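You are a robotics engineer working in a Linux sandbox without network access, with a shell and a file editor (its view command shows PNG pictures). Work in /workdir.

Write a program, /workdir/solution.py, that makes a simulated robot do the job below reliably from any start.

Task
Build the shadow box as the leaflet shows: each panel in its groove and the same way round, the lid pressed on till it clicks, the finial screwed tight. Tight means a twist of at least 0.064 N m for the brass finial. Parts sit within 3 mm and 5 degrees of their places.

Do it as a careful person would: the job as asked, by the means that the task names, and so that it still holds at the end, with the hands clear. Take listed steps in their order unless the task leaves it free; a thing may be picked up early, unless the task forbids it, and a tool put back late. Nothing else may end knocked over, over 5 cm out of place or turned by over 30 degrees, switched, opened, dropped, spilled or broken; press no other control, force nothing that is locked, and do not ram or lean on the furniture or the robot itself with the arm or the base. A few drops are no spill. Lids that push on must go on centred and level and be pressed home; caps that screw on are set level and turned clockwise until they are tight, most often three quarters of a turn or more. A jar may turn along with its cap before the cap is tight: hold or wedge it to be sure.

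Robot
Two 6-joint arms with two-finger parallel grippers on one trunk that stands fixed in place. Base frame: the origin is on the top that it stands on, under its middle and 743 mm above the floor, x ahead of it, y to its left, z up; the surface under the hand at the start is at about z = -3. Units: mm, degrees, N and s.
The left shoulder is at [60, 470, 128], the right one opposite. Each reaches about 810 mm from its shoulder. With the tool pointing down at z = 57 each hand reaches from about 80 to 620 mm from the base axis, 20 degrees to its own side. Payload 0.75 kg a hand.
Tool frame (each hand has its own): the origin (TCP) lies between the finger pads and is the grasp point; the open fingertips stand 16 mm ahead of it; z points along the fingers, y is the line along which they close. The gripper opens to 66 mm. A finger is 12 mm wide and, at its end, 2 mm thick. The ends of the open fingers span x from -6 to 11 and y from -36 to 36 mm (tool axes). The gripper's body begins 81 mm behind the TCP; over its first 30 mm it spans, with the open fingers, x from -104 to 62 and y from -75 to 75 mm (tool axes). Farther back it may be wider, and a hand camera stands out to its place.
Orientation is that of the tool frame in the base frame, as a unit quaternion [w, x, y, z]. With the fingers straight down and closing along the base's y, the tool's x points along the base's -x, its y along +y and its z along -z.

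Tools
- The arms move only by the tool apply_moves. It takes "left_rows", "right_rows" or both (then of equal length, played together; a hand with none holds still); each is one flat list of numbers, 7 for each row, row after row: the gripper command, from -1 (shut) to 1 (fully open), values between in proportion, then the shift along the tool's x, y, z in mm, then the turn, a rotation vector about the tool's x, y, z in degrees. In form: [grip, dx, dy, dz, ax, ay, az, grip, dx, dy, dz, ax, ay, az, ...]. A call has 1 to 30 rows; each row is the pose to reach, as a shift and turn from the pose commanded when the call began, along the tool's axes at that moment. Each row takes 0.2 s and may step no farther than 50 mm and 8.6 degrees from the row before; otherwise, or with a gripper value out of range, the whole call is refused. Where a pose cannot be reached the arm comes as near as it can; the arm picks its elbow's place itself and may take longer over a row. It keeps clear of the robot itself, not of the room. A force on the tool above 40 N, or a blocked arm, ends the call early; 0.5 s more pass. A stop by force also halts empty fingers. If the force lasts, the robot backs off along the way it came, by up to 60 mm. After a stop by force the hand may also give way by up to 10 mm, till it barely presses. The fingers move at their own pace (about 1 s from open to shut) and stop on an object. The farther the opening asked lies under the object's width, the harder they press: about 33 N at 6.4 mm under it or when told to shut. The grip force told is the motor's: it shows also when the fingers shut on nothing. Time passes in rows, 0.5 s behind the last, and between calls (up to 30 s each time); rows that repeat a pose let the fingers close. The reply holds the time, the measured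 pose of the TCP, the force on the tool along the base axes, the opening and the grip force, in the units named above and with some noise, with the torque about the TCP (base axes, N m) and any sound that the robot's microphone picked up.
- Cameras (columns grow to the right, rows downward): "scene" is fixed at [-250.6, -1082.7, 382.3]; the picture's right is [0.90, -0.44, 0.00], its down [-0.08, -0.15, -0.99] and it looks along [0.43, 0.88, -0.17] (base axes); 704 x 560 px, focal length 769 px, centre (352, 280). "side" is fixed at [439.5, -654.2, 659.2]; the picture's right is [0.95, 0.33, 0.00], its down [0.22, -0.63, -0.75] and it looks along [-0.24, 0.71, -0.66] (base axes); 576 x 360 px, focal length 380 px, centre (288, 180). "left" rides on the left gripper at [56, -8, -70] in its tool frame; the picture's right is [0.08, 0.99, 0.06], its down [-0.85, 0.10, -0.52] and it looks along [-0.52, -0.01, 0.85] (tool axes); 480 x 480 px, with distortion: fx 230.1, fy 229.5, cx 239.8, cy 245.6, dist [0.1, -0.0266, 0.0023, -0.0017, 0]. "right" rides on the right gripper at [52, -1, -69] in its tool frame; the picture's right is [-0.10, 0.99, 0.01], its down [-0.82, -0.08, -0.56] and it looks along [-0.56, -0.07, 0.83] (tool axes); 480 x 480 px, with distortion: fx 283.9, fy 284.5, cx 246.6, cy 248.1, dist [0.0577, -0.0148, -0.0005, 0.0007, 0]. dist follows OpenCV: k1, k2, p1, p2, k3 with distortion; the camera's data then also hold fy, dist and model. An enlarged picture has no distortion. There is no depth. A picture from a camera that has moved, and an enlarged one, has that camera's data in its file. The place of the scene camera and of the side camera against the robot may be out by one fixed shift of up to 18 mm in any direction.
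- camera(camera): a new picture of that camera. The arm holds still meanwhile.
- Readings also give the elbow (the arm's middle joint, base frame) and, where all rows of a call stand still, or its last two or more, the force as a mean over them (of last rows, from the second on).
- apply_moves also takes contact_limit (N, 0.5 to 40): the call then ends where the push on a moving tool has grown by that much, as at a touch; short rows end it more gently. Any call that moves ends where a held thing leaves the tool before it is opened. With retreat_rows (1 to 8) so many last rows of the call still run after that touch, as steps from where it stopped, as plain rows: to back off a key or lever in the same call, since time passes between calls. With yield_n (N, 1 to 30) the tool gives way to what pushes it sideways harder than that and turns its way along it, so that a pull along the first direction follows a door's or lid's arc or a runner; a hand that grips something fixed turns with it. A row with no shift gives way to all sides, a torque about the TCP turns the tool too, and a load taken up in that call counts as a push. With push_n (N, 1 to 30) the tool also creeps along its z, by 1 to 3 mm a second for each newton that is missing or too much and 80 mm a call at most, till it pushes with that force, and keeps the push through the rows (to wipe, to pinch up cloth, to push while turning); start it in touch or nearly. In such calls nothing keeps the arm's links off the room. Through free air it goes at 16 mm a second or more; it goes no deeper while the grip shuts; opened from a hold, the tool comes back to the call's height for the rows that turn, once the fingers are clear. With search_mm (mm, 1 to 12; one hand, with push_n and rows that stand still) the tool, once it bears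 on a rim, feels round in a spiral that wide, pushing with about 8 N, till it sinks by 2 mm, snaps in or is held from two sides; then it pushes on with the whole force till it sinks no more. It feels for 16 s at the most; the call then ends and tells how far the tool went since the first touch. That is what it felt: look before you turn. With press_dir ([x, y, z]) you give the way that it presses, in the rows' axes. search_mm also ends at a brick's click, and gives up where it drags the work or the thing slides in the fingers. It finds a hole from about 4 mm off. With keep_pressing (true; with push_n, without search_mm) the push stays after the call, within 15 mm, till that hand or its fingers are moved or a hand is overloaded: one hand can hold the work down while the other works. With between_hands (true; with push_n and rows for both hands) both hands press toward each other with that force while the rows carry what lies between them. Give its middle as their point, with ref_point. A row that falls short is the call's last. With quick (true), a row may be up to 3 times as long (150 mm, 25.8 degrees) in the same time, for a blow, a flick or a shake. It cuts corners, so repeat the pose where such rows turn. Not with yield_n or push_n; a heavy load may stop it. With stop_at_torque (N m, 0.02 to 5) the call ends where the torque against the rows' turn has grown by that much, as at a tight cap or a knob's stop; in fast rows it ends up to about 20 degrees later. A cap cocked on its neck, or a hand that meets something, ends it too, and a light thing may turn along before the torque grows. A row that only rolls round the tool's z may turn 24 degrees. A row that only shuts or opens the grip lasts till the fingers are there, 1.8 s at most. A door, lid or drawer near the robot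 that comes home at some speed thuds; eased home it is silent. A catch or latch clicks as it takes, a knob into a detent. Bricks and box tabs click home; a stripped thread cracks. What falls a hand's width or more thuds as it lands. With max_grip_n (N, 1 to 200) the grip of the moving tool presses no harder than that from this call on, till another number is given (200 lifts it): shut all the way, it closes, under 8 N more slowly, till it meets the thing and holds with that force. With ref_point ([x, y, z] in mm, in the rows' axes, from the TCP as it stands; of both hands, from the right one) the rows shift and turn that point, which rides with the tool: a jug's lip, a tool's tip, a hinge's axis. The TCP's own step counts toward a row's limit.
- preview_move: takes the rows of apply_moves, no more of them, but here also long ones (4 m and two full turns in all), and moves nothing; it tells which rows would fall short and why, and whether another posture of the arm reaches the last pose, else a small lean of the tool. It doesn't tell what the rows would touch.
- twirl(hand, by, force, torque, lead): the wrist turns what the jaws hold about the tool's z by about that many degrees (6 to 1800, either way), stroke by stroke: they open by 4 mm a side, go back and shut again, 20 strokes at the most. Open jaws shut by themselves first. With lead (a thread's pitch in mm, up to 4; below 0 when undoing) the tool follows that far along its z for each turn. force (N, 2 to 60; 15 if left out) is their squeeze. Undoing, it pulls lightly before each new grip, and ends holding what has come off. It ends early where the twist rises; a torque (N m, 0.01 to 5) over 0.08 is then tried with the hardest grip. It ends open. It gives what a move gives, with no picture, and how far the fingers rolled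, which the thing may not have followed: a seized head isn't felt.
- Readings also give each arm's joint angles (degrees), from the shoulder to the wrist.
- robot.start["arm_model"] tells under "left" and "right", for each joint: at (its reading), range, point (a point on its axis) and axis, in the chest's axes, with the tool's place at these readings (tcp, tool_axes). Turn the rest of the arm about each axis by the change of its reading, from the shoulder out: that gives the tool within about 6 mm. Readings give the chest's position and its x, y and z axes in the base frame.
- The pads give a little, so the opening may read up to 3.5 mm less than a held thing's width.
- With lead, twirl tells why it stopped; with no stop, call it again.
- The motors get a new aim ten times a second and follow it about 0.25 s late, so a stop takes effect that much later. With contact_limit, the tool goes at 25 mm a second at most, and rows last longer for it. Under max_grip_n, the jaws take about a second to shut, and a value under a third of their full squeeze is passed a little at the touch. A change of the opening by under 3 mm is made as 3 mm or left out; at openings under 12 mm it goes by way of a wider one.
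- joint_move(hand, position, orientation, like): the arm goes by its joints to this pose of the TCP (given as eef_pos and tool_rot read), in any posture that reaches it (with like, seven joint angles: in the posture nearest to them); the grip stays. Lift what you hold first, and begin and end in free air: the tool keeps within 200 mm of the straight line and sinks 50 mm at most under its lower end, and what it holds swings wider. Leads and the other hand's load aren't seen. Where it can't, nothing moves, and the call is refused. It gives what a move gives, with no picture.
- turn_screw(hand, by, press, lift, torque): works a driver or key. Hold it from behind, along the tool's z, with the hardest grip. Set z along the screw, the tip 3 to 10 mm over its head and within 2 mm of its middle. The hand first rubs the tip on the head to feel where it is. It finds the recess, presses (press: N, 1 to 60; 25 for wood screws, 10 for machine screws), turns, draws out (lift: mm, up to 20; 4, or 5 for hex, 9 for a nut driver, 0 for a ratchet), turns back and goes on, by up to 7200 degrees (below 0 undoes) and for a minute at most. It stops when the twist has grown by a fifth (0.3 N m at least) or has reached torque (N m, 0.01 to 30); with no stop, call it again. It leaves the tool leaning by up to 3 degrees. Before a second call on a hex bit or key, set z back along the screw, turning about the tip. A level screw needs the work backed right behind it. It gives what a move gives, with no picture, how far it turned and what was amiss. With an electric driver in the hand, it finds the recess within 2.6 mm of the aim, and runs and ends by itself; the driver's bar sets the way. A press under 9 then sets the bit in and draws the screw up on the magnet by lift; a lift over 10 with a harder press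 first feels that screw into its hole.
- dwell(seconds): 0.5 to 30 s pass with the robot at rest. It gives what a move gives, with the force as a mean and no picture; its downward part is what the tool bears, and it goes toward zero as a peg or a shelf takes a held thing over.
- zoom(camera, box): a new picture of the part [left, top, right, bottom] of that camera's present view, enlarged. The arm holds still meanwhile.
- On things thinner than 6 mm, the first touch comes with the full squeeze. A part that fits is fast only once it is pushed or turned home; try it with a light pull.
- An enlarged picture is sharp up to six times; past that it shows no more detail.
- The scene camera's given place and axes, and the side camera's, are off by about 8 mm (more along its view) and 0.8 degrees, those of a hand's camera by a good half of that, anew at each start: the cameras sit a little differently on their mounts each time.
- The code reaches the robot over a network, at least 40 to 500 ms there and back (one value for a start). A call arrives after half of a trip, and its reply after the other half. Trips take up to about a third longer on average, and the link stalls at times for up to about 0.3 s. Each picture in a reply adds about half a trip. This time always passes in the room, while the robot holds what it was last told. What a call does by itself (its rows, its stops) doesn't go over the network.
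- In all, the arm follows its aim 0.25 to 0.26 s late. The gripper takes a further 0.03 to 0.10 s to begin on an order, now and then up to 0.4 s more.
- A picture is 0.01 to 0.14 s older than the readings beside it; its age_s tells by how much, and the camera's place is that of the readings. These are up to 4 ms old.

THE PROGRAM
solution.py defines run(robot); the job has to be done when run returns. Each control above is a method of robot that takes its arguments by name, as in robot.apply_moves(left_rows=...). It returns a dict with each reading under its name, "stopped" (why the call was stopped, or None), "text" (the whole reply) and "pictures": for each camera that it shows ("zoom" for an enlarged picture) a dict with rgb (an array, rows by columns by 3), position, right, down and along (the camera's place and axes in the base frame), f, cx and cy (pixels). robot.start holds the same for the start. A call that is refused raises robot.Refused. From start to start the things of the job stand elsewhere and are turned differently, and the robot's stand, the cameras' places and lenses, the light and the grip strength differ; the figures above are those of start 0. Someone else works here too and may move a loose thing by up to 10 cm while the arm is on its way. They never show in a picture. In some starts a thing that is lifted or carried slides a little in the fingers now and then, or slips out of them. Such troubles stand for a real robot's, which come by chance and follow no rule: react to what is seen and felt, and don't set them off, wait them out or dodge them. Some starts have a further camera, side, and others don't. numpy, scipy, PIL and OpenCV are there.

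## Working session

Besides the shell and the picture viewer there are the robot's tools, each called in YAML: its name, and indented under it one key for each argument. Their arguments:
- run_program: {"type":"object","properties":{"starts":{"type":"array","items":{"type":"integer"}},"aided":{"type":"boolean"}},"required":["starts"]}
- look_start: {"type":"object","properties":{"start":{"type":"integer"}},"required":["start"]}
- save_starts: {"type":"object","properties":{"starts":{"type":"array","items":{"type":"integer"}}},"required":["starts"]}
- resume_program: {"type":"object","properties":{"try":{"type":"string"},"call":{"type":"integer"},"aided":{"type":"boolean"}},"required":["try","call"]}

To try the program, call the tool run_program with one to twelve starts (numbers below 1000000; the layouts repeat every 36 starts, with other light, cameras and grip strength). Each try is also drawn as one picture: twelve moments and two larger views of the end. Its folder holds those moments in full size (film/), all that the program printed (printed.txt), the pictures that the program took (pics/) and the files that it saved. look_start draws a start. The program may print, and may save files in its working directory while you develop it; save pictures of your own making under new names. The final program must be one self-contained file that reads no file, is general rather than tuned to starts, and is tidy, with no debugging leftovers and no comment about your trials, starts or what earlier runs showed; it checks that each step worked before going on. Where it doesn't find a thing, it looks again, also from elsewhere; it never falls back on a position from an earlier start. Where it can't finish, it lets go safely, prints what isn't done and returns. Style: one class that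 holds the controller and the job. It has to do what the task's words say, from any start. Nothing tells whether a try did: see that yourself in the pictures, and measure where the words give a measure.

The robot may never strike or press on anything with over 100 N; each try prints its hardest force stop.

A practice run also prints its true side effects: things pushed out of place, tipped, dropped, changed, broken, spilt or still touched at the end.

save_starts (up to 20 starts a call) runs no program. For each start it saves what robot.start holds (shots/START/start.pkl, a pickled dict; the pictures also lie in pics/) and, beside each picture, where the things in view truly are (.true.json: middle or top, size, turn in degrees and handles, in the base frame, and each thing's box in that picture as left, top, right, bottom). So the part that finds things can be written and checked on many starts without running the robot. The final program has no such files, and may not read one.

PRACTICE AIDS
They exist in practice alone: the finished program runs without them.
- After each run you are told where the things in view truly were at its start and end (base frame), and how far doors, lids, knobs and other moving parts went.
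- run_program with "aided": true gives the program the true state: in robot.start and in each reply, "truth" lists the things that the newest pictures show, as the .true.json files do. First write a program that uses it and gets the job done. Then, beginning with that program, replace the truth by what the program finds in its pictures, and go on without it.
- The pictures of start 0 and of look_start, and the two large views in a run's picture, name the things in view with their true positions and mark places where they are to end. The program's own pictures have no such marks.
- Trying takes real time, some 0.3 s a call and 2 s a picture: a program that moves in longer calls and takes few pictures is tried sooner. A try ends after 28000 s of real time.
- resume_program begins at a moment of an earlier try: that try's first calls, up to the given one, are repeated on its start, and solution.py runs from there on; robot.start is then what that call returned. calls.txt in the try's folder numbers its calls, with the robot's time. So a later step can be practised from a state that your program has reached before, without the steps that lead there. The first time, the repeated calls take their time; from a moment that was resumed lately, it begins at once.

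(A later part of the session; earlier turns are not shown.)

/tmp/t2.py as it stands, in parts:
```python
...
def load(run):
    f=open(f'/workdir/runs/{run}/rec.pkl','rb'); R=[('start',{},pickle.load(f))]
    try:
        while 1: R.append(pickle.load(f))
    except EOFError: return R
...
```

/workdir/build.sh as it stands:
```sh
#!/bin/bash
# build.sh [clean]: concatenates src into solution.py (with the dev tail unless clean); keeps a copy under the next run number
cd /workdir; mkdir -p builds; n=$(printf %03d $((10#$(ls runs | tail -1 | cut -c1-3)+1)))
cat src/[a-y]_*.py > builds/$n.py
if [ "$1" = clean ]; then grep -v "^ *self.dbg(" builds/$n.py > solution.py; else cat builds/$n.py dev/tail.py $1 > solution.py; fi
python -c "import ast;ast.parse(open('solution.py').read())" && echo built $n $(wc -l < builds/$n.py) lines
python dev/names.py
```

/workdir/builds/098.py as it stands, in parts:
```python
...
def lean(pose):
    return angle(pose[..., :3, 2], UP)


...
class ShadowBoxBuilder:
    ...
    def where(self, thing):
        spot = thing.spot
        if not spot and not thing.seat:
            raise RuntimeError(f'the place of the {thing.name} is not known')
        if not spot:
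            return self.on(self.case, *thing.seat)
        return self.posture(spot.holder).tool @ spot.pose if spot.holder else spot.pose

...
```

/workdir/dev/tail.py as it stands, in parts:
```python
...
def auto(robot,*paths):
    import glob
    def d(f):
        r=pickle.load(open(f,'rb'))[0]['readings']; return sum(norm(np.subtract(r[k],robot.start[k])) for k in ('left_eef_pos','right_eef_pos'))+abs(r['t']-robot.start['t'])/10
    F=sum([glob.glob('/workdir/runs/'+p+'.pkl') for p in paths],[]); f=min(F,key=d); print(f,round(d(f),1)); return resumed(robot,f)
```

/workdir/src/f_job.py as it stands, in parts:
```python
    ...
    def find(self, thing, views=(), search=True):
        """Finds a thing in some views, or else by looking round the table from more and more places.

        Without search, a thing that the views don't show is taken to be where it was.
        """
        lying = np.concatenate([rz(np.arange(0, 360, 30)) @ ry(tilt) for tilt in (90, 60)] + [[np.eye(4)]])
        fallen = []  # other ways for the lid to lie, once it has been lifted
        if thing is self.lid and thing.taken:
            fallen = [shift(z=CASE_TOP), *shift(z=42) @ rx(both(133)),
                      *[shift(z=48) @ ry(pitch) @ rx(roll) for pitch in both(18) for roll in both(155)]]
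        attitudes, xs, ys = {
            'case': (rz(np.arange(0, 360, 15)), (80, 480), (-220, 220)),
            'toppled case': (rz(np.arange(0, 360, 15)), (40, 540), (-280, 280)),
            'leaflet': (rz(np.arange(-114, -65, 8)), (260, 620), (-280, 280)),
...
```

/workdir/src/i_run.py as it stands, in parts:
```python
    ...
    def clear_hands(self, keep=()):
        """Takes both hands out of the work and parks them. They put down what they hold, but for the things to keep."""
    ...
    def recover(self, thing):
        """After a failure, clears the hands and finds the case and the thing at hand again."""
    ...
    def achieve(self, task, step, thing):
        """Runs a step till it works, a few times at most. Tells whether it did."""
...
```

```bash
cd /workdir; cat > v/a1.py <<'E'
import cv2,glob,numpy as np
O=sorted(glob.glob('runs/096_start321/o*_finial_x.jpg'))+sorted(glob.glob('runs/096_start323/o*_finial_x.jpg')); print(O)
ims=[]
for f in O[:8]:
    im=cv2.imread(f); cv2.putText(im,f[14:22],(5,22),0,.7,(0,0,255),2); ims.append(im)
while len(ims)%4: ims.append(ims[0]*0)
cv2.imwrite('v/m.jpg',np.vstack([np.hstack(ims[k:k+4]) for k in range(0,len(ims),4)]))
E
./py v/a1.py; ./lg 096_start321 "recover village" 75 "approach\|plan" | cut -c1-170
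```

```text
['runs/096_start321/o709_finial_x.jpg', 'runs/096_start321/o723_finial_x.jpg', 'runs/096_start321/o743_finial_x.jpg', 'runs/096_start323/o473_finial_x.jpg']
== 096_start321
[255] > recover village panel
[255] > clear_hands
[266] see 266 l case 0.97 537 [0.5 0.1 0.1 0 0 0.1] m 3.19
[266] > find_again village panel
[279] > find left board
[279] see 269 l left board 0.90 203 [0.3 0.1 -0.1 0 0 -0.] m 4.35
[279] see 279 l left board 0.87 220 [-0.1 0.2 -0.1 0 0 -0.1] m 9.33
[279] see 272 l left board 0.85 227 [-0.4 0.2 0 0 0 0.1] m 6.37
[279] see 276 l left board 0.78 203 [-0.1 0.1 0 0 0 -0.] m 3.79
[295] > find right board
[295] see 288 r right board 0.89 252 [0.4 0.2 -0.1 0 0 0.2] m 4.64
[295] see 295 r right board 0.93 190 [0.3 -0.3 -0.1 0 0 -0.1] m 3.65
[295] see 284 r right board 1.00 168 [-0.2 0 0 0 0 -0.1] m 4.88
[295] see 291 r right board 1.00 123 [0.1 -0.1 0 0 0 -0.] m 4.36
[295] see 276 l forest panel 0.99 288 [-0.4 0.1 -0.1 0.1 0 0.2] m 0.01
[295] see 269 l forest panel 0.89 329 [0.5 -0.2 -0.8 -0.1 0.1 0.] m 1.77
[295] see 284 r stag panel 0.81 312 [0.9 -0.2 0.1 0.1 0.6 0.1] m 0.23
[295] see 291 r stag panel 0.73 367 [-0.2 0.2 -0.5 -0.1 -0.1 0.1] m 0.46
[295] see 284 r clear pane 0.98 139 [0.6 -0.2 0 -0.2 -0.5 0.2] m 0.41
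[295] see 291 r clear pane 0.80 175 [-0.1 0.1 -0.6 -0.2 0.2 0.] m 0.50
[295] > find village panel
[316] see 316 l village panel 0.89 444 [3 -0.5 0.1 0.5 0.1 -0.] m 0.01
[316] see 310 l village panel 0.84 469 [-1.1 0.5 -0.5 0.1 0.2 0.2] m 23.56
[316] see 313 l village panel 0.80 454 [-0.6 -0.1 -0.4 -0.1 0.1 0.1] m 6.33
[316] located [437.9 243.7 32.7] 58.10 true [444.0, 234.0, 35.0] 58
[318] > fit_panel village panel
[318] > take_panel village panel
[318] hold left 37.71 [0 -1.5 -5.] 90.00 pinch 0 24
[323] see 323 l village panel 0.88 469 [-1.4 1.3 1.5 -0.4 -1.1 -0.] m 3.16
[328] approach [0 0.7 1.1 -0.2] [-0.4 0 0.5 -0.1] [-0.4 0 0.7 -0.1] [0.2 -0.2 -0.4 -0.2]
[330] grip 9.30
[332] > examine village panel
[343] see 338 r village panel 0.94 391 [1.6 1 -2.2 0 0.8 0.3] m 0.00
[343] see 343 r village panel 0.90 322 [-0.8 -1.4 0.4 -0.1 0.3 -0.3] m 1.99
[345] > hand_over village panel
[345] hand over 63.69 29.75 [0 0 -84.2] [-62.9 34.9 31.4 -21.9 96.5 -6.1] [102.6 -7.1 106.6 -68.6 76.1 -12.]
[353] see 353 r village panel 0.93 96 [1.7 -0.8 -0.1 -0.1 0.2 0.8] m 0.09
[358] approach [-0.1 -0.1 0.4 -0.1] [-1.2 -0.4 -1.6 0.1] [0 0.7 0.5 0.1] [0.3 -0.5 1.1 0.3]
[359] grip 1.80
[362] > examine village panel
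[374] see 369 l village panel 0.75 382 [-1.6 0.4 -0.2 -0.5 -0.1 -0.4] m 0.23
[374] see 374 l village panel 0.81 401 [-0.7 1 0.7 0 -0.2 0.3] m 1.12
[376] > hand_over village panel
[376] hand over -0.67 31.35 [0 0 -10.] [83.4 -0.2 95.6 -53.5 29.9 31.5] [-33.9 14.1 118.8 -107.6 104.4 -20.7]
[384] see 384 l village panel 0.97 184 [2.9 1.6 1.3 -0.9 0.5 -0.5] m 1.09
[389] approach [0.6 -1.1 0.2 0.3] [0.3 -0.5 0.4 0.2] [-0.2 0.3 -0.2 -0.2] [-0.8 -0.5 -0.3 -0.4]
[390] grip 1.80
[393] > examine village panel
[406] see 401 r village panel 0.74 399 [0.1 -1.2 -6.7 -1.5 0.1 -0.] m 0.06
[406] see 406 r village panel 0.79 407 [0.7 0.4 -0.1 0.1 0.1 -0.] m 1.77
[408] > hand_over village panel
[408] hand over 69.18 62.02 [0 0 -84.2] [-53 37.4 53.8 -89.7 96.5 -61.5] [115.1 -10.1 122.4 -94 84.8 85.3]
[416] see 416 r village panel 0.98 106 [2.3 -1.7 -0.1 -0.1 -0.4 0.6] m 0.06
[421] approach [0 0.3 -0.7 -0.2] [-1.2 -0.8 0.2 0.3] [-0.6 -0.3 0.4 0.5] [-1.1 0.4 -0.3 0.4]
[422] grip 1.80
[425] > examine village panel
[437] see 432 l village panel 0.76 404 [-1.5 0.8 -1.3 -0.6 -0.1 -0.2] m 0.16
[437] see 437 l village panel 0.81 374 [-0.6 0.5 1 0 -0.2 0.2] m 3.94
[439] > hand_over village panel
[439] hand over 0.33 30.76 [0 0 -10.] [79.3 3.8 105.4 -104.1 24.6 38.8] [-27.4 19.6 105.3 -94.9 103.6 15.5]
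[447] see 447 l village panel 0.98 184 [1.4 1.9 2.6 -0.6 0.1 -1.5] m 1.22
[452] approach [-0.2 -1 0.2 0.3] [0.7 -0.1 0.3 0.2] [-0.2 0 -0.3 0.1] [-0.2 0.2 0.7 0.]
[453] grip 1.80
[457] FAIL fit_panel no hand gets a good hold on the village panel
[457] > recover village panel
[457] > clear_hands
[463] see 463 r case 0.99 451 [-0.6 0.1 0.1 0 0 -0.3] m 4.46
[464] > fit_panel village panel
[464] > examine village panel
[477] see 472 r village panel 0.77 404 [0.2 -0.4 -1.3 -1.4 0.1 -0.1] m 0.06
[477] see 477 r village panel 0.80 392 [0.5 0.2 -0.1 0 0.1 -0.1] m 1.34
[487] facing 140.24 230.18
[487] see 487 r village panel 0.82 442 [0.1 0.1 1.1 -0.2 0.3 0.3] m 0.06
[487] see 487 r case 0.93 249 [-0.6 1.1 0 0 0 -0.1] m 3.54
[492] see 492 r village panel 0.74 504 [0.1 0.1 -0.1 0.1 0 0.] m 0.73
```

View /workdir/v/m.jpg

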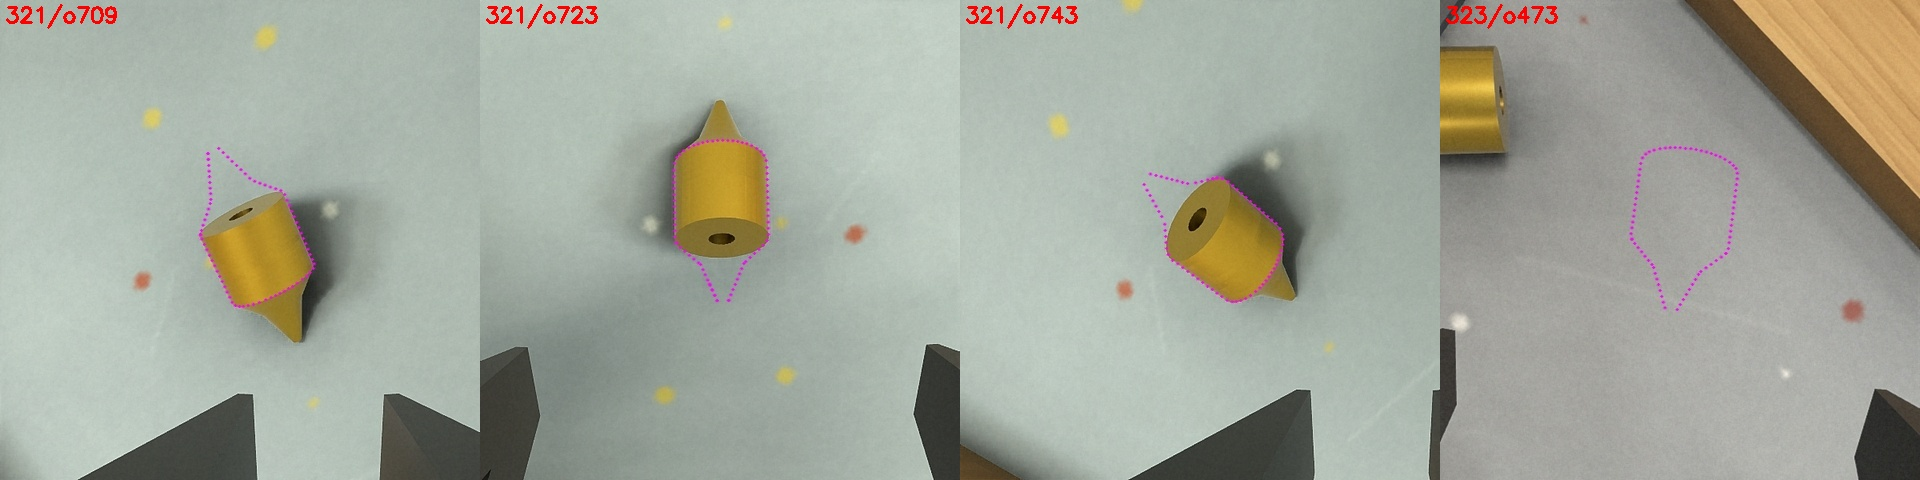

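```bash
cd /workdir; sed -i 's/for tilt in (90, 60)\]/for tilt in (90, 60, 122)]/' src/f_job.py; grep -n "90, 60, 122" src/f_job.py; ls runs/096_start321/state*; ./lg 096_start321 "fit_finial" 150 "approach\|hover" | cut -c1-140 | head -90; cat > dev/x.py <<'E'

def run(robot):
    B=auto(robot,'096_start321/state*'); B.truth={}
    B.attempt=1; B.recover(B.finial); print('lean',lean(B.where(B.finial)))
    print(B.achieve('fin',B.fit_finial,B.finial), B.achieve('screw',B.screw_finial,B.finial)); B.clear_hands()
E
./build.sh dev/x.py
```

```text
56:        lying = np.concatenate([rz(np.arange(0, 360, 30)) @ ry(tilt) for tilt in (90, 60, 122)] + [[np.eye(4)]])
runs/096_start321/state133.pkl
runs/096_start321/state155.pkl
runs/096_start321/state199.pkl
runs/096_start321/state241.pkl
runs/096_start321/state255.pkl
runs/096_start321/state318.pkl
runs/096_start321/state457.pkl
runs/096_start321/state464.pkl
runs/096_start321/state508.pkl
runs/096_start321/state550.pkl
runs/096_start321/state590.pkl
runs/096_start321/state632.pkl
runs/096_start321/state672.pkl
runs/096_start321/state723.pkl
runs/096_start321/state748.pkl
runs/096_start321/state855.pkl
runs/096_start321/state860.pkl
== 096_start321
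[672] > fit_finial
[672] > stand_finial
[674] plan 17.67 33.00 72 7.00 8.87 17.94
[675] plan 42.67 28.00 72 32.00 8.87 17.94
[676] plan 555.53 43.00 90 80.00 473.53 20.00
[677] plan 569.57 38.00 90 105.00 462.57 20.00
[678] plan 92.40 48 90 90 0.00 24.00
[679] place [375 430 2.7] 0.90
[679] > pick left finial
[683] see 683 l finial 0.84 116 [-0.2 0 -0.2 0 0 0.3] m 0.66
[688] approach [-0.1 -0.2 -0.1 -0.3] [0.1 -0.1 -0.3 -0.] [-0.7 -0.2 0.1 0.2] [-0.3 -0.3 1.1 0.2]
[689] grip 18.00
[693] approach [-0.4 -0.1 0 0.1] [0 -0.3 0.8 0.1]
[696] > find finial
[713] see 713 l finial 0.80 121 [0 0 0.1 0.3 0.1 -0.2] m 0.01
[713] MISS 709 l finial 0.40 102 [0 0 0 0 0 0.]
[713] > stand_finial
[714] plan -13.95 33.00 48 -15.00 0.00 10.53
[715] plan 11.05 28.00 48 10.00 0.00 10.53
[716] plan 399.41 43.00 90 117.50 278.24 36.73
[717] plan 320.01 38.00 90 142.50 173.83 36.73
[718] plan 91.00 48 90 90 0.00 10.00
[719] place [375 430 2.8] 1.23
[719] > pick left finial
[723] MISS 723 l finial 0.52 124 [0 0 0 0 0 0.]
[723] FAIL pick the finial is no longer where it was
[723] FAIL stand_finial the finial is no longer where it was
[723] FAIL fit_finial the finial is no longer where it was
[723] > recover finial
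[723] > clear_hands
[729] see 729 l case 1.00 203 [0.5 0.2 0 0 0 0.] m 0.39
[729] > find finial
[746] see 746 l finial 0.70 123 [0 0 0 0 0.1 0.1] m 0.00
[746] MISS 743 l finial 0.55 118 [0 0 0 0 0 0.]
[748] > fit_finial
[748] > stand_finial
[749] plan -10.84 33.00 42 -15.00 0.00 16.23
[750] plan 12.17 28.00 42 10.00 0.00 16.23
[751] plan 421.23 43.00 90 117.50 298.14 36.97
[752] plan 341.67 38.00 90 142.50 192.85 36.97
[753] plan 91.19 48 90 90 0.00 10.00
[754] place [375 430 2.] 1.22
[754] > pick left finial
[759] see 759 l finial 0.94 122 [-0.2 -0.6 -0.1 0 0 0.1] m 0.04
[764] approach [-0.2 0.6 0.6 -0.2] [-0.1 -0.1 -0.2 0.1] [0 -0.6 0.1 0.] [0.3 0.4 -0.3 -0.1]
[765] grip 17.40
[769] approach [-0.9 0.3 1.8 -0.] [-0.3 0.3 -0.5 -0.3]
[772] > find finial
[788] see 785 l finial 0.99 110 [-0.2 -0.2 -0.9 -0.9 -0.2 0.4] m 0.19
[788] see 788 l finial 0.97 93 [0.4 0.2 1.4 0.3 0.3 -0.1] m 0.57
[788] > stand_finial
[789] plan -4.09 33.00 54 -11.00 0.00 35.54
[790] plan 22.30 28.00 54 14.00 0.00 35.54
[791] plan 101.55 43.00 90 97.50 0.00 0.46
[792] plan 127.67 38.00 90 122.50 0.00 0.46
[793] plan 91.41 48 90 90 0.00 10.00
[794] place [375 430 3.5] 1.22
[794] > pick left finial
[799] see 799 l finial 0.85 132 [0.3 -0.1 0.1 0 0 -0.3] m 0.03
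[804] approach [0.3 -0.7 0.3 -0.3] [0.6 0.1 1.4 -0.] [0.4 -0.1 -0.3 -0.1] [0.6 -0.2 0.7 -0.1]
[805] grip 17.40
[810] approach [-0.4 -0.3 1.4 0.1] [-0.8 0 -0.1 -0.1]
[813] > find finial
[829] see 826 l finial 0.89 135 [0 0.1 -0.3 0.6 -0.8 0.3] m 0.05
[829] see 829 l finial 0.92 127 [0 0 0.1 -0.3 0.5 0.1] m 0.30
[829] > pick left finial
[833] see 833 l finial 0.89 138 [0.2 -0.3 0.2 -0.1 0.2 0.1] m 0.31
[838] approach [-1.1 -2 0.4 0.3] [0.9 -0.3 1 0.3] [0.5 0 -0.2 0.1] [-0.3 0.2 -0.4 -0.2]
[839] grip 17.70
[848] see 848 r lid 0.98 651 [-0.6 -0.2 1 -0.1 0.5 -0.] m 0.00
[848] see 848 r finial 1.00 52 [0.1 -0.2 1.7 2 -0.1 0.] m 0.77
[852] see 852 r lid 0.98 707 [0 -0.1 0.1 0.1 -0.1 -0.] m 0.63
[852] see 852 r finial 0.87 44 [0.1 0.1 -0.1 -0.6 0.2 0.] m 0.24
[855] hover [-0.2 -1.7 0.8 -0.3] [0.5 -0.8 -1.7 0.] [0.2 -0.2 -1.1 0.1]
[855] mark [-0.2 0.2 8.9]
[858] low [0.2 0.2 4.4]
[860] see 860 r lid 0.95 714 [0.9 -0.4 -0.1 0 -0.2 -0.4] m 0.00
[860] see 860 r finial 0.79 51 [0.1 0.8 -0.6 -0.9 0.1 -0.] m 0.15
[860] mark [-0.4 1.2 3.9]
[860] > screw_finial
[862] rolled 0.08 [-1.2 1.3 11.9] [199.3 0.4 154.9]
[863] rolled 0.06 [1.5 2.8 8.8] [200.1 0.6 154.5]
[864] rolled 0.05 [1.6 -1.5 9.4] [200.1 -0.3 153.7]
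[872] see 872 r lid 0.95 581 [-0.1 0 0 0 0 0.] m 0.00
[873] hover [0 0.2 -0.5 0.3]
[874] grip 17.40
[877] rolled 0.08 [0.1 -2.8 5.7] [200.3 0.4 156.9]
[879] rolled 0.06 [-0.5 -2.1 11.6] [199.8 0.1 156.7]
[880] rolled 0.04 [-0.2 -1.8 8.] [199.8 1.2 156.3]
built 099 2285 lines
```

resume_program:
  try: "096_start321"
  call: 723
  aided: true

```text
start 321: the program ran to its end; ended at 3000 s after 932 calls; force stops 0; side effects: none; picture: runs/099_start321/film.png
truly, at the start (base frame, mm): grooved case middle [257.0, 3.0, 47.0], turned -82.0 degrees; sky panel middle [359.0, 247.0, 44.0], turned -102.0 degrees; hills panel middle [173.0, -233.0, 44.0], turned 68.0 degrees; village panel middle [405.0, 236.0, 44.0], turned 78.0 degrees; forest panel middle [313.0, 257.0, 44.0], turned -102.0 degrees; stag panel middle [208.0, -246.0, 44.0], turned -111.0 degrees; clear pane middle [243.0, -260.0, 44.0], turned -111.0 degrees; gabled lid middle [41.0, -275.0, 28.0], turned -107.0 degrees; brass finial middle [175.0, 332.0, 3.0], turned -35.0 degrees; shadow box leaflet middle [489.0, -27.0, 126.0], turned -103.0 degrees; slotted board middle [336.0, 252.0, 1.0], turned -102.0 degrees; panel board middle [169.0, -231.0, 1.0], turned -112.0 degrees
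truly, at the end (base frame, mm): grooved case middle [196.0, 15.0, 47.0], turned 0.0 degrees; sky panel middle [196.0, 41.0, 53.0], turned 0.0 degrees; hills panel middle [196.0, 30.0, 53.0], turned 0.0 degrees; village panel middle [195.0, 20.0, 53.0], turned 0.0 degrees; forest panel middle [196.0, 10.0, 53.0], turned 0.0 degrees; stag panel middle [196.0, 0.0, 53.0], turned 0.0 degrees; clear pane middle [196.0, -11.0, 53.0], turned -180.0 degrees; gabled lid middle [196.0, 15.0, 120.0], turned -180.0 degrees; brass finial middle [196.0, 15.0, 151.0], turned 148.0 degrees; slotted board middle [335.0, 252.0, 1.0], turned -102.0 degrees; panel board middle [169.0, -232.0, 1.0], turned -112.0 degrees; shadow box leaflet middle [489.0, -27.0, 126.0], turned -103.0 degrees
/workdir/runs/096_start321/state723.pkl 0.5
lean 122.0582078665604
screw: the finial does not get tight
screw: stopped in row 19 (left hand): the held thing left the tool; the commanded pose is now the measured one
screw: stopped in row 19 (left hand): the held thing left the tool; the commanded pose is now the measured one
True True
```

```bash
cd /workdir; cp builds/clean_094.py solution.py; ./lg 099_start321 "recover" 700 "approach\|hover\|plan\|see .* lid\|rolled\|see .* case" | cut -c1-175 | head -150
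```

```text
== 099_start321
[723] > recover finial
[723] > clear_hands
[729] see 729 l case 1.00 202 [0.3 0.7 0 0 0 -0.1] m 0.34
[729] > find finial
[746] see 746 l finial 0.86 116 [0 0 0 0.3 -0.2 -0.3] m 0.04
[746] see 743 l finial 0.81 115 [0.1 0 -0.1 0 -0.2 -0.3] m 0.20
[747] > fit_finial
[747] > stand_finial
[748] plan 23.97 33.00 84 19.00 1.16 38.06
[749] plan 48.97 28.00 84 44.00 1.16 38.06
[750] plan 1147.63 43.00 90 107.50 1036.79 33.42
[751] plan 1039.93 38.00 90 132.50 904.09 33.42
[752] plan 91.00 48 90 90 0.00 10.00
[753] place [375 430 2.8] 0.54
[753] > pick left finial
[758] see 758 l finial 0.81 122 [0 0.1 -0.6 0 0 -0.4] m 0.73
[763] approach [-0.5 1 -0.7 -0.] [0.6 -0.3 0.3 -0.] [-0.1 0.1 -0.5 -0.2] [0 -0.3 0 -0.3]
[764] grip 17.40
[768] approach [0 -0.5 1.4 -0.1] [-0.3 0 -0.2 -0.2]
[771] > find finial
[788] see 784 l finial 1.00 112 [0 0 0 0.7 -0.5 0.] m 0.32
[788] see 788 l finial 0.85 112 [0.7 -0.2 1.5 -0.5 -0.2 -0.] m 1.35
[788] > stand_finial
[789] plan -7.39 33.00 54 -11.00 0.00 36.12
[790] plan 17.61 28.00 54 14.00 0.00 36.12
[791] plan 97.51 43.00 90 97.50 0.00 0.12
[792] plan 122.51 38.00 90 122.50 0.00 0.12
[793] plan 91.00 48 90 90 0.00 10.00
[794] place [375 430 3.5] 1.22
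[794] > pick left finial
[798] see 798 l finial 0.86 133 [0.9 0.3 -0.2 -0.1 -0.2 0.1] m 0.12
[803] approach [1.2 -0.8 -0.4 -0.] [0.2 0.1 -0.1 -0.] [-0.7 -0.3 0.2 -0.3] [-0.3 -0.5 1.1 0.2]
[804] grip 17.40
[809] approach [-1.2 0.2 1.6 -0.] [-0.3 0.1 0.1 -0.1]
[812] > find finial
[829] see 829 l finial 0.90 132 [0.1 0 -0.3 0 0.3 0.2] m 0.02
[829] see 825 l finial 0.90 135 [-0.1 -0.1 0.3 0.1 -0.8 -0.2] m 0.42
[829] > pick left finial
[834] see 834 l finial 0.89 135 [0.1 -0.4 0 -0.1 0.1 0.] m 0.18
[839] approach [0.2 -0.2 0.3 -0.2] [-0.2 0.3 0.8 0.1] [0.6 -1.2 0.1 0.2] [-0.1 -0.3 0.5 0.4]
[840] grip 18.00
[849] see 849 r lid 0.98 651 [-0.5 -0.7 1 -0.1 0.4 0.1] m 0.04
[849] see 849 r finial 0.97 51 [0 -0.3 1.3 1.1 -0.1 0.] m 1.00
[853] see 853 r lid 0.98 645 [0.3 0.2 -0.2 0.1 -0.1 -0.2] m 0.71
[853] see 853 r finial 0.85 49 [0.5 1 -0.5 -0.4 0.1 0.] m 0.90
[857] hover [0.1 -1.4 1.6 -0.3] [0.4 -0.9 -1.6 -0.1] [-1.2 0.2 -0.5 0.2] [-0.1 0 -0.5 0.2]
[857] mark [0 -0.1 9.5]
[858] low [0 -0.1 7.2]
[860] see 860 r lid 0.96 711 [0.2 -0.2 0.1 0.1 -0.1 -0.2] m 0.00
[860] see 860 r finial 0.83 53 [0 -0.2 -0.1 0 0 -0.] m 0.20
[860] mark [-0.1 0.1 6.8]
[866] see 866 r lid 0.98 665 [-0.1 -0.6 0 -0.1 0.1 0.2] m 0.01
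[866] see 866 r finial 0.99 55 [0 -0.8 0.2 0.9 -0.1 0.] m 0.59
[870] see 870 r lid 0.98 677 [0.2 0.2 -0.1 0.1 -0.1 -0.1] m 0.39
[870] see 870 r finial 0.91 50 [0.3 0.5 -0.2 -0.4 0.1 -0.] m 0.55
[874] hover [0.6 0.7 0.9 0.2] [0.4 0 -2.2 -0.2] [0.2 0.4 -1.9 -0.1] [0.2 0.1 1.3 0.1]
[874] mark [0 0.2 11.3]
[875] low [0 -0.1 6.8]
[877] see 877 r lid 0.96 714 [-0.2 -0.1 0.2 0.2 0.1 -0.1] m 0.00
[877] see 877 r finial 0.85 53 [0 -0.3 0 0.2 0 -0.] m 0.11
[877] mark [0.2 0.6 4.4]
[877] > screw_finial
[880] rolled 0.11 [-0.9 3.9 7.9] [199.1 0.6 156.4]
[882] rolled 0.07 [0 3.1 10.6] [199.9 1 156.]
[883] rolled 0.06 [0.6 -0.9 11.1] [200.1 0.1 154.]
[891] see 891 r lid 0.95 591 [-0.1 0 -0.2 -0.1 -0.1 0.] m 0.00
[892] hover [0.5 0.3 -0.6 0.]
[893] grip 18.00
[896] rolled 0.03 [1 -2.9 11.] [200.2 0.2 157.2]
[897] rolled 0.04 [-0.8 -0.9 7.5] [198.8 0.1 157.]
[899] rolled 0.08 [0.7 0.5 7.9] [199 1.1 154.3]
[907] see 907 r lid 0.95 590 [-0.5 0 0.1 0 0 0.2] m 0.00
[908] hover [0.6 0.3 0.7 -0.2]
[909] grip 17.70
[912] rolled 0.07 [-0.5 -0.7 6.7] [200 0.5 155.6]
[914] rolled 0.04 [-0.4 -3 11.5] [199 0.4 155.2]
[915] rolled 0.08 [-0.7 0.4 9.2] [198.9 1.5 154.9]
[923] see 923 r lid 0.95 595 [-0.1 0.2 0 0 0 -0.] m 0.00
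[924] hover [0.1 -0.3 -0.8 0.1]
[925] grip 17.40
[929] rolled 0.08 [0.1 0.7 9.3] [199.5 0.9 157.5]
[930] rolled 0.05 [0.1 -0.6 8.8] [199.2 0.9 157.2]
[931] rolled 0.05 [-0.1 1.7 9.2] [199.3 1.1 157.]
[939] see 939 r lid 0.95 592 [0.5 0.3 -0.1 0 0 -0.2] m 0.00
[940] hover [-0.4 -0.3 -0.1 -0.3]
[941] grip 17.40
[943] rolled 0.06 [-0.7 -0.2 4.3] [199.4 1.2 157.9]
[945] rolled 0.09 [-1.5 0.4 8.5] [199.3 1.1 157.5]
[946] rolled 0.08 [0.1 -0.8 7.] [199.2 1.4 157.3]
[954] see 954 r lid 0.95 592 [0 0.1 0 0 0 -0.] m 0.00
[956] hover [1.1 -0.2 -2.3 0.] [-0.1 -0.4 0.5 0.]
[957] grip 17.40
[959] rolled 0.07 [0.2 -1.7 5.] [199.8 1 159.]
[961] rolled 0.08 [-1.1 -0.6 7.2] [198.7 0.8 158.6]
[963] rolled 0.01 [-0.4 1 8.3] [198.9 1.9 157.7]
[971] see 971 r lid 0.95 593 [0.1 0.1 0 0 0 -0.] m 0.00
[974] hover [0.4 -0.7 -2.1 -0.3] [0.7 -0.8 -1.3 -0.2] [0.6 0.1 -0.7 0.]
[975] grip 17.40
[979] rolled 0.08 [-0.6 -2.4 7.9] [199.9 1.2 157.2]
[981] TEXT ['stopped in row 16 (left hand): the torque grew by the amount asked; the commanded pose is now the measured one']
[987] see 987 r lid 0.95 594 [-0.2 1.1 0 0 0 0.2] m 0.02
[989] hover [-1.2 0.5 1.7 0.6] [-0.6 0.6 -0.2 0.1]
[990] grip 17.70
[1003] snug [0 0 10 8 11 11 7 9 7 1 7 5 0 5.] [-0.3 1.1 2.5]
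[1005] TEXT ['stopped in row 18 (left hand): the torque grew by the amount asked; the commanded pose is now the measured one']
[1011] see 1011 r lid 0.95 598 [-0.3 0.8 0 0 0 0.1] m 0.01
[1014] hover [-0.6 1.1 2.7 1.] [-0.4 1 1.5 0.2] [-0.1 -0.4 -0.7 -0.1]
[1015] grip 17.70
[1023] snug [0 0 3 7 7 6 1 2.] [-0.2 -1.3 5.3]
[1025] TEXT ['stopped in row 11 (left hand): the torque grew by the amount asked; the commanded pose is now the measured one']
[1031] see 1031 r lid 0.95 601 [0.1 0.7 0 0 0 0.4] m 0.01
[1033] hover [-0.3 0.3 4 0.6] [-0.1 0.2 0.6 0.5]
[1034] grip 17.70
[1040] snug [0 0 7 -1 9 3.] [-0.3 -1.4 6.3]
[1042] TEXT ['stopped in row 6 (left hand): the torque grew by the amount asked; the commanded pose is now the measured one']
[1048] see 1048 r lid 0.95 601 [0 0.1 0 0 0 -0.] m 0.00
[1049] hover [-0.5 0.4 0.9 0.4]
[1050] grip 17.70
[1063] snug [0 0 1 4 8 5 5 9 8 6 2 1.] [-0.7 1.6 6.1]
[1065] TEXT ['stopped in row 4 (left hand): the torque grew by the amount asked; the commanded pose is now the measured one']
[1071] see 1071 r lid 0.96 599 [0.3 -1.4 -0.1 0 0 0.2] m 0.03
[1073] hover [-0.5 1 3.7 0.8] [0.5 0.5 0.3 -0.1]
[1074] grip 17.70
[1082] snug [0 0 3 3 7 4 1 2.] [0.6 0.4 7.]
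[1084] TEXT ['stopped in row 11 (left hand): the torque grew by the amount asked; the commanded pose is now the measured one']
[1090] see 1090 r lid 0.95 596 [0.2 -0.7 0 0 0 0.5] m 0.02
[1092] hover [0.2 0.8 1.8 1.] [0.4 0 -0.4 -0.]
[1093] grip 17.70
[1104] snug [0 0 7 9 8 9 4 4 5 5 4 1.] [0.1 2 2.6]
[1106] TEXT ['stopped in row 4 (left hand): the torque grew by the amount asked; the commanded pose is now the measured one']
[1112] see 1112 r lid 0.95 597 [-0.1 0.5 0 0 0 0.2] m 0.00
[1114] hover [-0.7 0.9 3.7 1.1] [0.4 -0.1 1.5 -0.1]
[1115] grip 17.70
[1123] snug [0 0 0 1 7 6 0 4.] [-1.2 0.8 6.8]
[1125] rolled 0.20 [-2.4 -3.4 6.8] [196.5 1 151.8]
[1131] see 1131 r lid 0.92 596 [-1.8 4.6 0.1 -0.1 0 -3.] m 0.60
[1133] hover [1.4 1.1 1.8 1.] [-0.3 -0.4 0.9 0.2]
[1134] grip 17.70
[1146] snug [0 0 0 2 6 6 7 8 6 4 3 4.] [0.4 -2.6 5.8]
[1148] TEXT ['stopped in row 3 (left hand): the torque grew by the amount asked; the commanded pose is now the measured one']
[1154] see 1154 r lid 0.93 601 [-0.1 0.3 -0.1 0 0 -0.1] m 0.00
[1156] hover [-1.6 2 3.6 0.2] [-0.5 -0.7 -0.5 0.2]
[1157] grip 17.70
[1166] snug [0 0 7 2 5 6 4 3 4.] [0.6 -1.2 6.5]
[1168] TEXT ['stopped in row 5 (left hand): the torque grew by the amount asked; the commanded pose is now the measured one']
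[1171] FAIL screw_finial the finial does not get tight
[1171] > recover finial
[1171] > clear_hands
[1181] see 1181 r case 1.00 134 [-2.9 6.3 0 0 0 -1.9] m 1.60
```

```bash
cd /workdir; cat lg; grep -a "snug\|FAIL\|seat\|> screw\|TEXT" runs/099_start321/log.txt | sed 's/  */ /g; s/\. / /g' | cut -c1-125 | tail -n +20; echo; ./lg 096_start321 "screw_finial" 200 xxxx | tail -32 | cut -c1-130
```

```text
#!/bin/bash
# lg RUN FROMPATTERN [lines]
for r in /workdir/runs/$1*; do echo == $(basename $r); sed -n "/$2/,\$p" $r/log.txt | tr -s ' ' | sed 's/ cpu.*//; s/ t[0-9]*\]/]/; s/\[ /[/g; s/ \]/]/g; s/-0\. /0 /g; s/\. / /g; s/misfit/m/' | grep -Ev "${4:-^$}" | cut -c1-170 | head -${3:-60}; done
[1171 t2260] FAIL screw_finial the finial does not get tight
[1182 t2279] > screw_finial cpu 43 scale 0.9435
[1202 t2318] TEXT ['stopped in row 3 (left hand): the torque grew by the amount asked; the commanded pose is now the measured
[1221 t2343] snug [ 0 0 3 7 4 7 9 5 5 -5.] [-0.9 -1 11.5]
[1222 t2345] TEXT ['stopped in row 4 (left hand): the torque grew by the amount asked; the commanded pose is now the measured
[1243 t2373] snug [ 0 0 5 3 7 11 4 5 3 3.] [ 1.4 -0.2 7.1]
[1246 t2376] TEXT ['stopped in row 3 (left hand): the torque grew by the amount asked; the commanded pose is now the measured
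[1270 t2410] snug [0 0 4 5 5 4 5 3 4 5 1.] [0 0.7 5.8]
[1272 t2413] TEXT ['stopped in row 4 (left hand): the torque grew by the amount asked; the commanded pose is now the measured
[1288 t2436] snug [0 0 3 1 6 2.] [ 0.6 -0.6 11.8]
[1290 t2443] TEXT ['stopped in row 3 (left hand): the torque grew by the amount asked; the commanded pose is now the measured
[1307 t2468] snug [0 0 2 4 6 5 5 1.] [0.2 1 7.2]
[1309 t2472] TEXT ['stopped in row 12 (left hand): the torque grew by the amount asked; the commanded pose is now the measure
[1327 t2497] snug [ 0 0 3 2 7 5 5 2 -3.] [-0.3 -0.8 8.3]
[1328 t2503] TEXT ['stopped in row 19 (left hand): the held thing left the tool; the commanded pose is now the measured one']
[1328 t2503] FAIL screw_finial stopped in row 19 (left hand): the held thing left the tool; the commanded pose is now the mea
[1341 t2526] > screw_finial cpu 49 scale 0.9435
[1363 t2571] TEXT ['stopped in row 3 (left hand): the torque grew by the amount asked; the commanded pose is now the measured
[1380 t2595] snug [0 0 8 7 4 2 4.] [-1.2 0.1 6.8]
[1383 t2599] TEXT ['stopped in row 5 (left hand): the torque grew by the amount asked; the commanded pose is now the measured
[1399 t2622] snug [0 0 5 3 3 1.] [0.8 0.1 9.5]
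[1400 t2628] TEXT ['stopped in row 19 (left hand): the held thing left the tool; the commanded pose is now the measured one']
[1400 t2628] FAIL screw_finial stopped in row 19 (left hand): the held thing left the tool; the commanded pose is now the mea
[1413 t2651] > screw_finial cpu 52 scale 0.9435
[1435 t2692] TEXT ['stopped in row 3 (left hand): the torque grew by the amount asked; the commanded pose is now the measured
[1453 t2718] snug [0 0 6 5 4 5 1.] [-0.1 -0.5 7.3]
[1455 t2721] TEXT ['stopped in row 6 (left hand): the torque grew by the amount asked; the commanded pose is now the measured
[1477 t2754] snug [0 0 0 5 4 7 6 7 2 0.] [-0.1 -2.7 10.3]
[1478 t2755] TEXT ['stopped in row 5 (left hand): the torque grew by the amount asked; the commanded pose is now the measured
[1497 t2783] snug [0 0 7 4 8 5 0 4.] [-1.1 -3.1 6.5]
[1500 t2787] TEXT ['stopped in row 7 (left hand): the torque grew by the amount asked; the commanded pose is now the measured
[1516 t2811] snug [0 0 5 1 1 0.] [ 0.8 -0.8 11.6]
[1517 t2812] TEXT ['stopped in row 6 (left hand): the torque grew by the amount asked; the commanded pose is now the measured
[1536 t2837] snug [0 0 2 7 6 7 6 6 1 2.] [-0.6 -0.8 5.7]
[1539 t2840] TEXT ['stopped in row 5 (left hand): the torque grew by the amount asked; the commanded pose is now the measured
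[1556 t2865] snug [ 0 0 1 1 7 -4.] [ 0.6 -1.2 12.7]
[1557 t2867] TEXT ['stopped in row 6 (left hand): the torque grew by the amount asked; the commanded pose is now the measured
[1575 t2890] snug [ 0 0 5 5 10 10 2 3 2.] [0.9 0.3 6.8]
[1578 t2894] TEXT ['stopped in row 4 (left hand): the torque grew by the amount asked; the commanded pose is now the measured
[1598 t2919] snug [0 0 3 6 5 4 5 3 5 5 0.] [-0.7 -0.3 5.4]
[1600 t2921] TEXT ['stopped in row 3 (left hand): the torque grew by the amount asked; the commanded pose is now the measured
[1620 t2947] snug [ 0 0 4 6 11 8 6 3 1.] [-1.1 -0.1 5.7]
[1622 t2952] TEXT ['stopped in row 10 (left hand): the torque grew by the amount asked; the commanded pose is now the measure
[1645 t2983] snug [ 0 0 3 10 12 13 15 10 11 6 9 4 3 0.] [0 0.7 3.3]
[1651 t2990] seat [-0.7 1 -0.6]

[908] hover [1.1 -0.5 -2.6 0.1] [-0.1 0.4 1.8 0.] [0.4 0 1 0.1]
[909] grip 17.40
[912] rolled 0.09 [-1.1 0.7 7.8] [200.5 0.8 159.4]
[914] rolled 0.03 [0.7 -1 11.] [199.4 0.6 158.5]
[915] rolled 0.05 [-0.8 2.3 9.8] [199.5 1.3 158.3]
[923] see 923 r lid 0.95 581 [0.1 0.1 0 0 0 -0.] m 0.00
[925] hover [0.7 -0.6 -4 -0.1] [0.1 0 1.1 0.3]
[926] grip 17.40
[930] rolled 0.06 [-0.9 -2.7 7.9] [200.2 0.6 158.3]
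[932] rolled 0.05 [-0.3 -1.7 9.9] [199.3 0.6 157.8]
[933] rolled 0.05 [-1.4 -0.1 9.5] [199.4 1.5 157.6]
[941] see 941 r lid 0.95 581 [-0.1 0.1 0 0 0 -0.] m 0.00
[943] hover [1.5 -1.1 -0.8 -0.3] [-0.3 -0.1 -1.4 0.2]
[944] grip 17.40
[948] rolled 0.03 [-1.3 0.3 7.7] [200.2 1.2 157.2]
[950] rolled 0.05 [1.4 -2 12.] [199.8 0.8 156.6]
[951] rolled 0.04 [-0.3 0.3 11.4] [199.9 1.2 156.3]
[959] see 959 r lid 0.95 583 [0.1 0 0 0 0 -0.] m 0.00
[962] hover [0.6 -1.3 -3.3 -0.1] [1.1 -0.3 -2.1 -0.1] [0.2 0.8 0.8 0.]
[963] grip 17.40
[968] rolled 0.08 [-0.1 -2.4 11.7] [200.3 1.1 157.2]
[969] rolled 0.16 [-1.3 -0.3 8.] [200.8 2.1 151.7]
[975] see 975 r lid 0.95 581 [0 0.1 0 0 0 -0.] m 0.00
[977] hover [-0.2 -1 -1.3 -0.1] [-0.2 -0.9 0.5 0.1]
[978] grip 17.40
[992] snug [0 0 3 12 13 11 17 13 12 13 12 8 5 -2.] [0.8 -2.7 8.]
[995] > check_finial
[998] see 998 r lid 0.98 636 [0.1 0.1 0.2 0.1 -0.1 -0.2] m 0.00
[998] see 998 r finial 0.96 75 [-0.7 1 -0.4 -0.2 -0.3 0.1] m 0.56
[998] seat [-0.7 0.9 -0.6]
[998] > clear_hands
[1001] END
```

```bash
cd /workdir; cat v/snug.py; cat > v/a2.py <<'E'
import pickle,sys,numpy as np
np.set_printoptions(suppress=True,precision=2,linewidth=200)
f=open(f'runs/{sys.argv[1]}/rec.pkl','rb'); pickle.load(f); n=int(sys.argv[2]); a,b=int(sys.argv[3]),int(sys.argv[4])
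while n<b:
    name,kw,o=pickle.load(f); n+=1
    if n>=a and isinstance(o,dict):
        t={x['name']:x for x in o.get('truth') or []}
        print(n,name,o['left_eef_pos'],o['left_joint angles'][-1],'F',o['left_wrist_force'],'T',o['left_wrist_torque'][2],o['left_opening'],o['left_gripper_force'],*[(k[-6:],t[k]['centre'],t[k]['yaw']) for k in ('grooved case','brass finial') if k in t and name=='zoom'])
E
./py v/a2.py 099_start321 723 971 1048
```

```text
import re,glob,sys
from rec import *
for d in sorted(sum([glob.glob(f'/workdir/runs/{a}*') for a in sys.argv[1:]],[])):
    L=open(d+'/log.txt').read()
    rolled=[float(x) for x in re.findall(r'rolled (\S+)',L)]
    sn=re.findall(r'\[(\d+) t\d+\] snug \[([^\]]*)\]',L)
    if not sn: continue
    st,R=load(d.split('/')[-1]); s=''
    for n,x in sn[-1:]:
        n=int(n); k=len(x.split())-2; a='left' if 'left_rows' in R[n-1][1] else 'right'
        q=[R[i][2][a+'_joint angles'][6] for i in range(n-k-1,n)]
        s+=' '.join(f"{R[i][2][a+'_wrist_torque'][2]*100:.0f}/{dq:.1f}" for i,dq in zip(range(n-k,n),-np.diff(q)))
    print(d[-12:],f'n{len(rolled)} free {np.median(rolled):.2f} max {max(rolled):.2f}','snugs',len(sn),'stops',L.count('torque grew'),'|',s,'| seat',re.findall(r'seat \[[^\]]* (\S+) ?\]',L)[-1], set(re.findall(r'heard: (\w+)',L[L.find('> screw_finial'):])) or '')Traceback (most recent call last):
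  File "/workdir/v/a2.py", line 8, in <module>
    print(n,name,o['left_eef_pos'],o['left_joint angles'][-1],'F',o['left_wrist_force'],'T',o['left_wrist_torque'][2],o['left_opening'],o['left_gripper_force'],*[(k[-6:],t[k]['centre'],t[k]['yaw']) for k in ('grooved case','brass finial') if k in t and name=='zoom'])
                 ~^^^^^^^^^^^^^^^^
KeyError: 'left_eef_pos'
```

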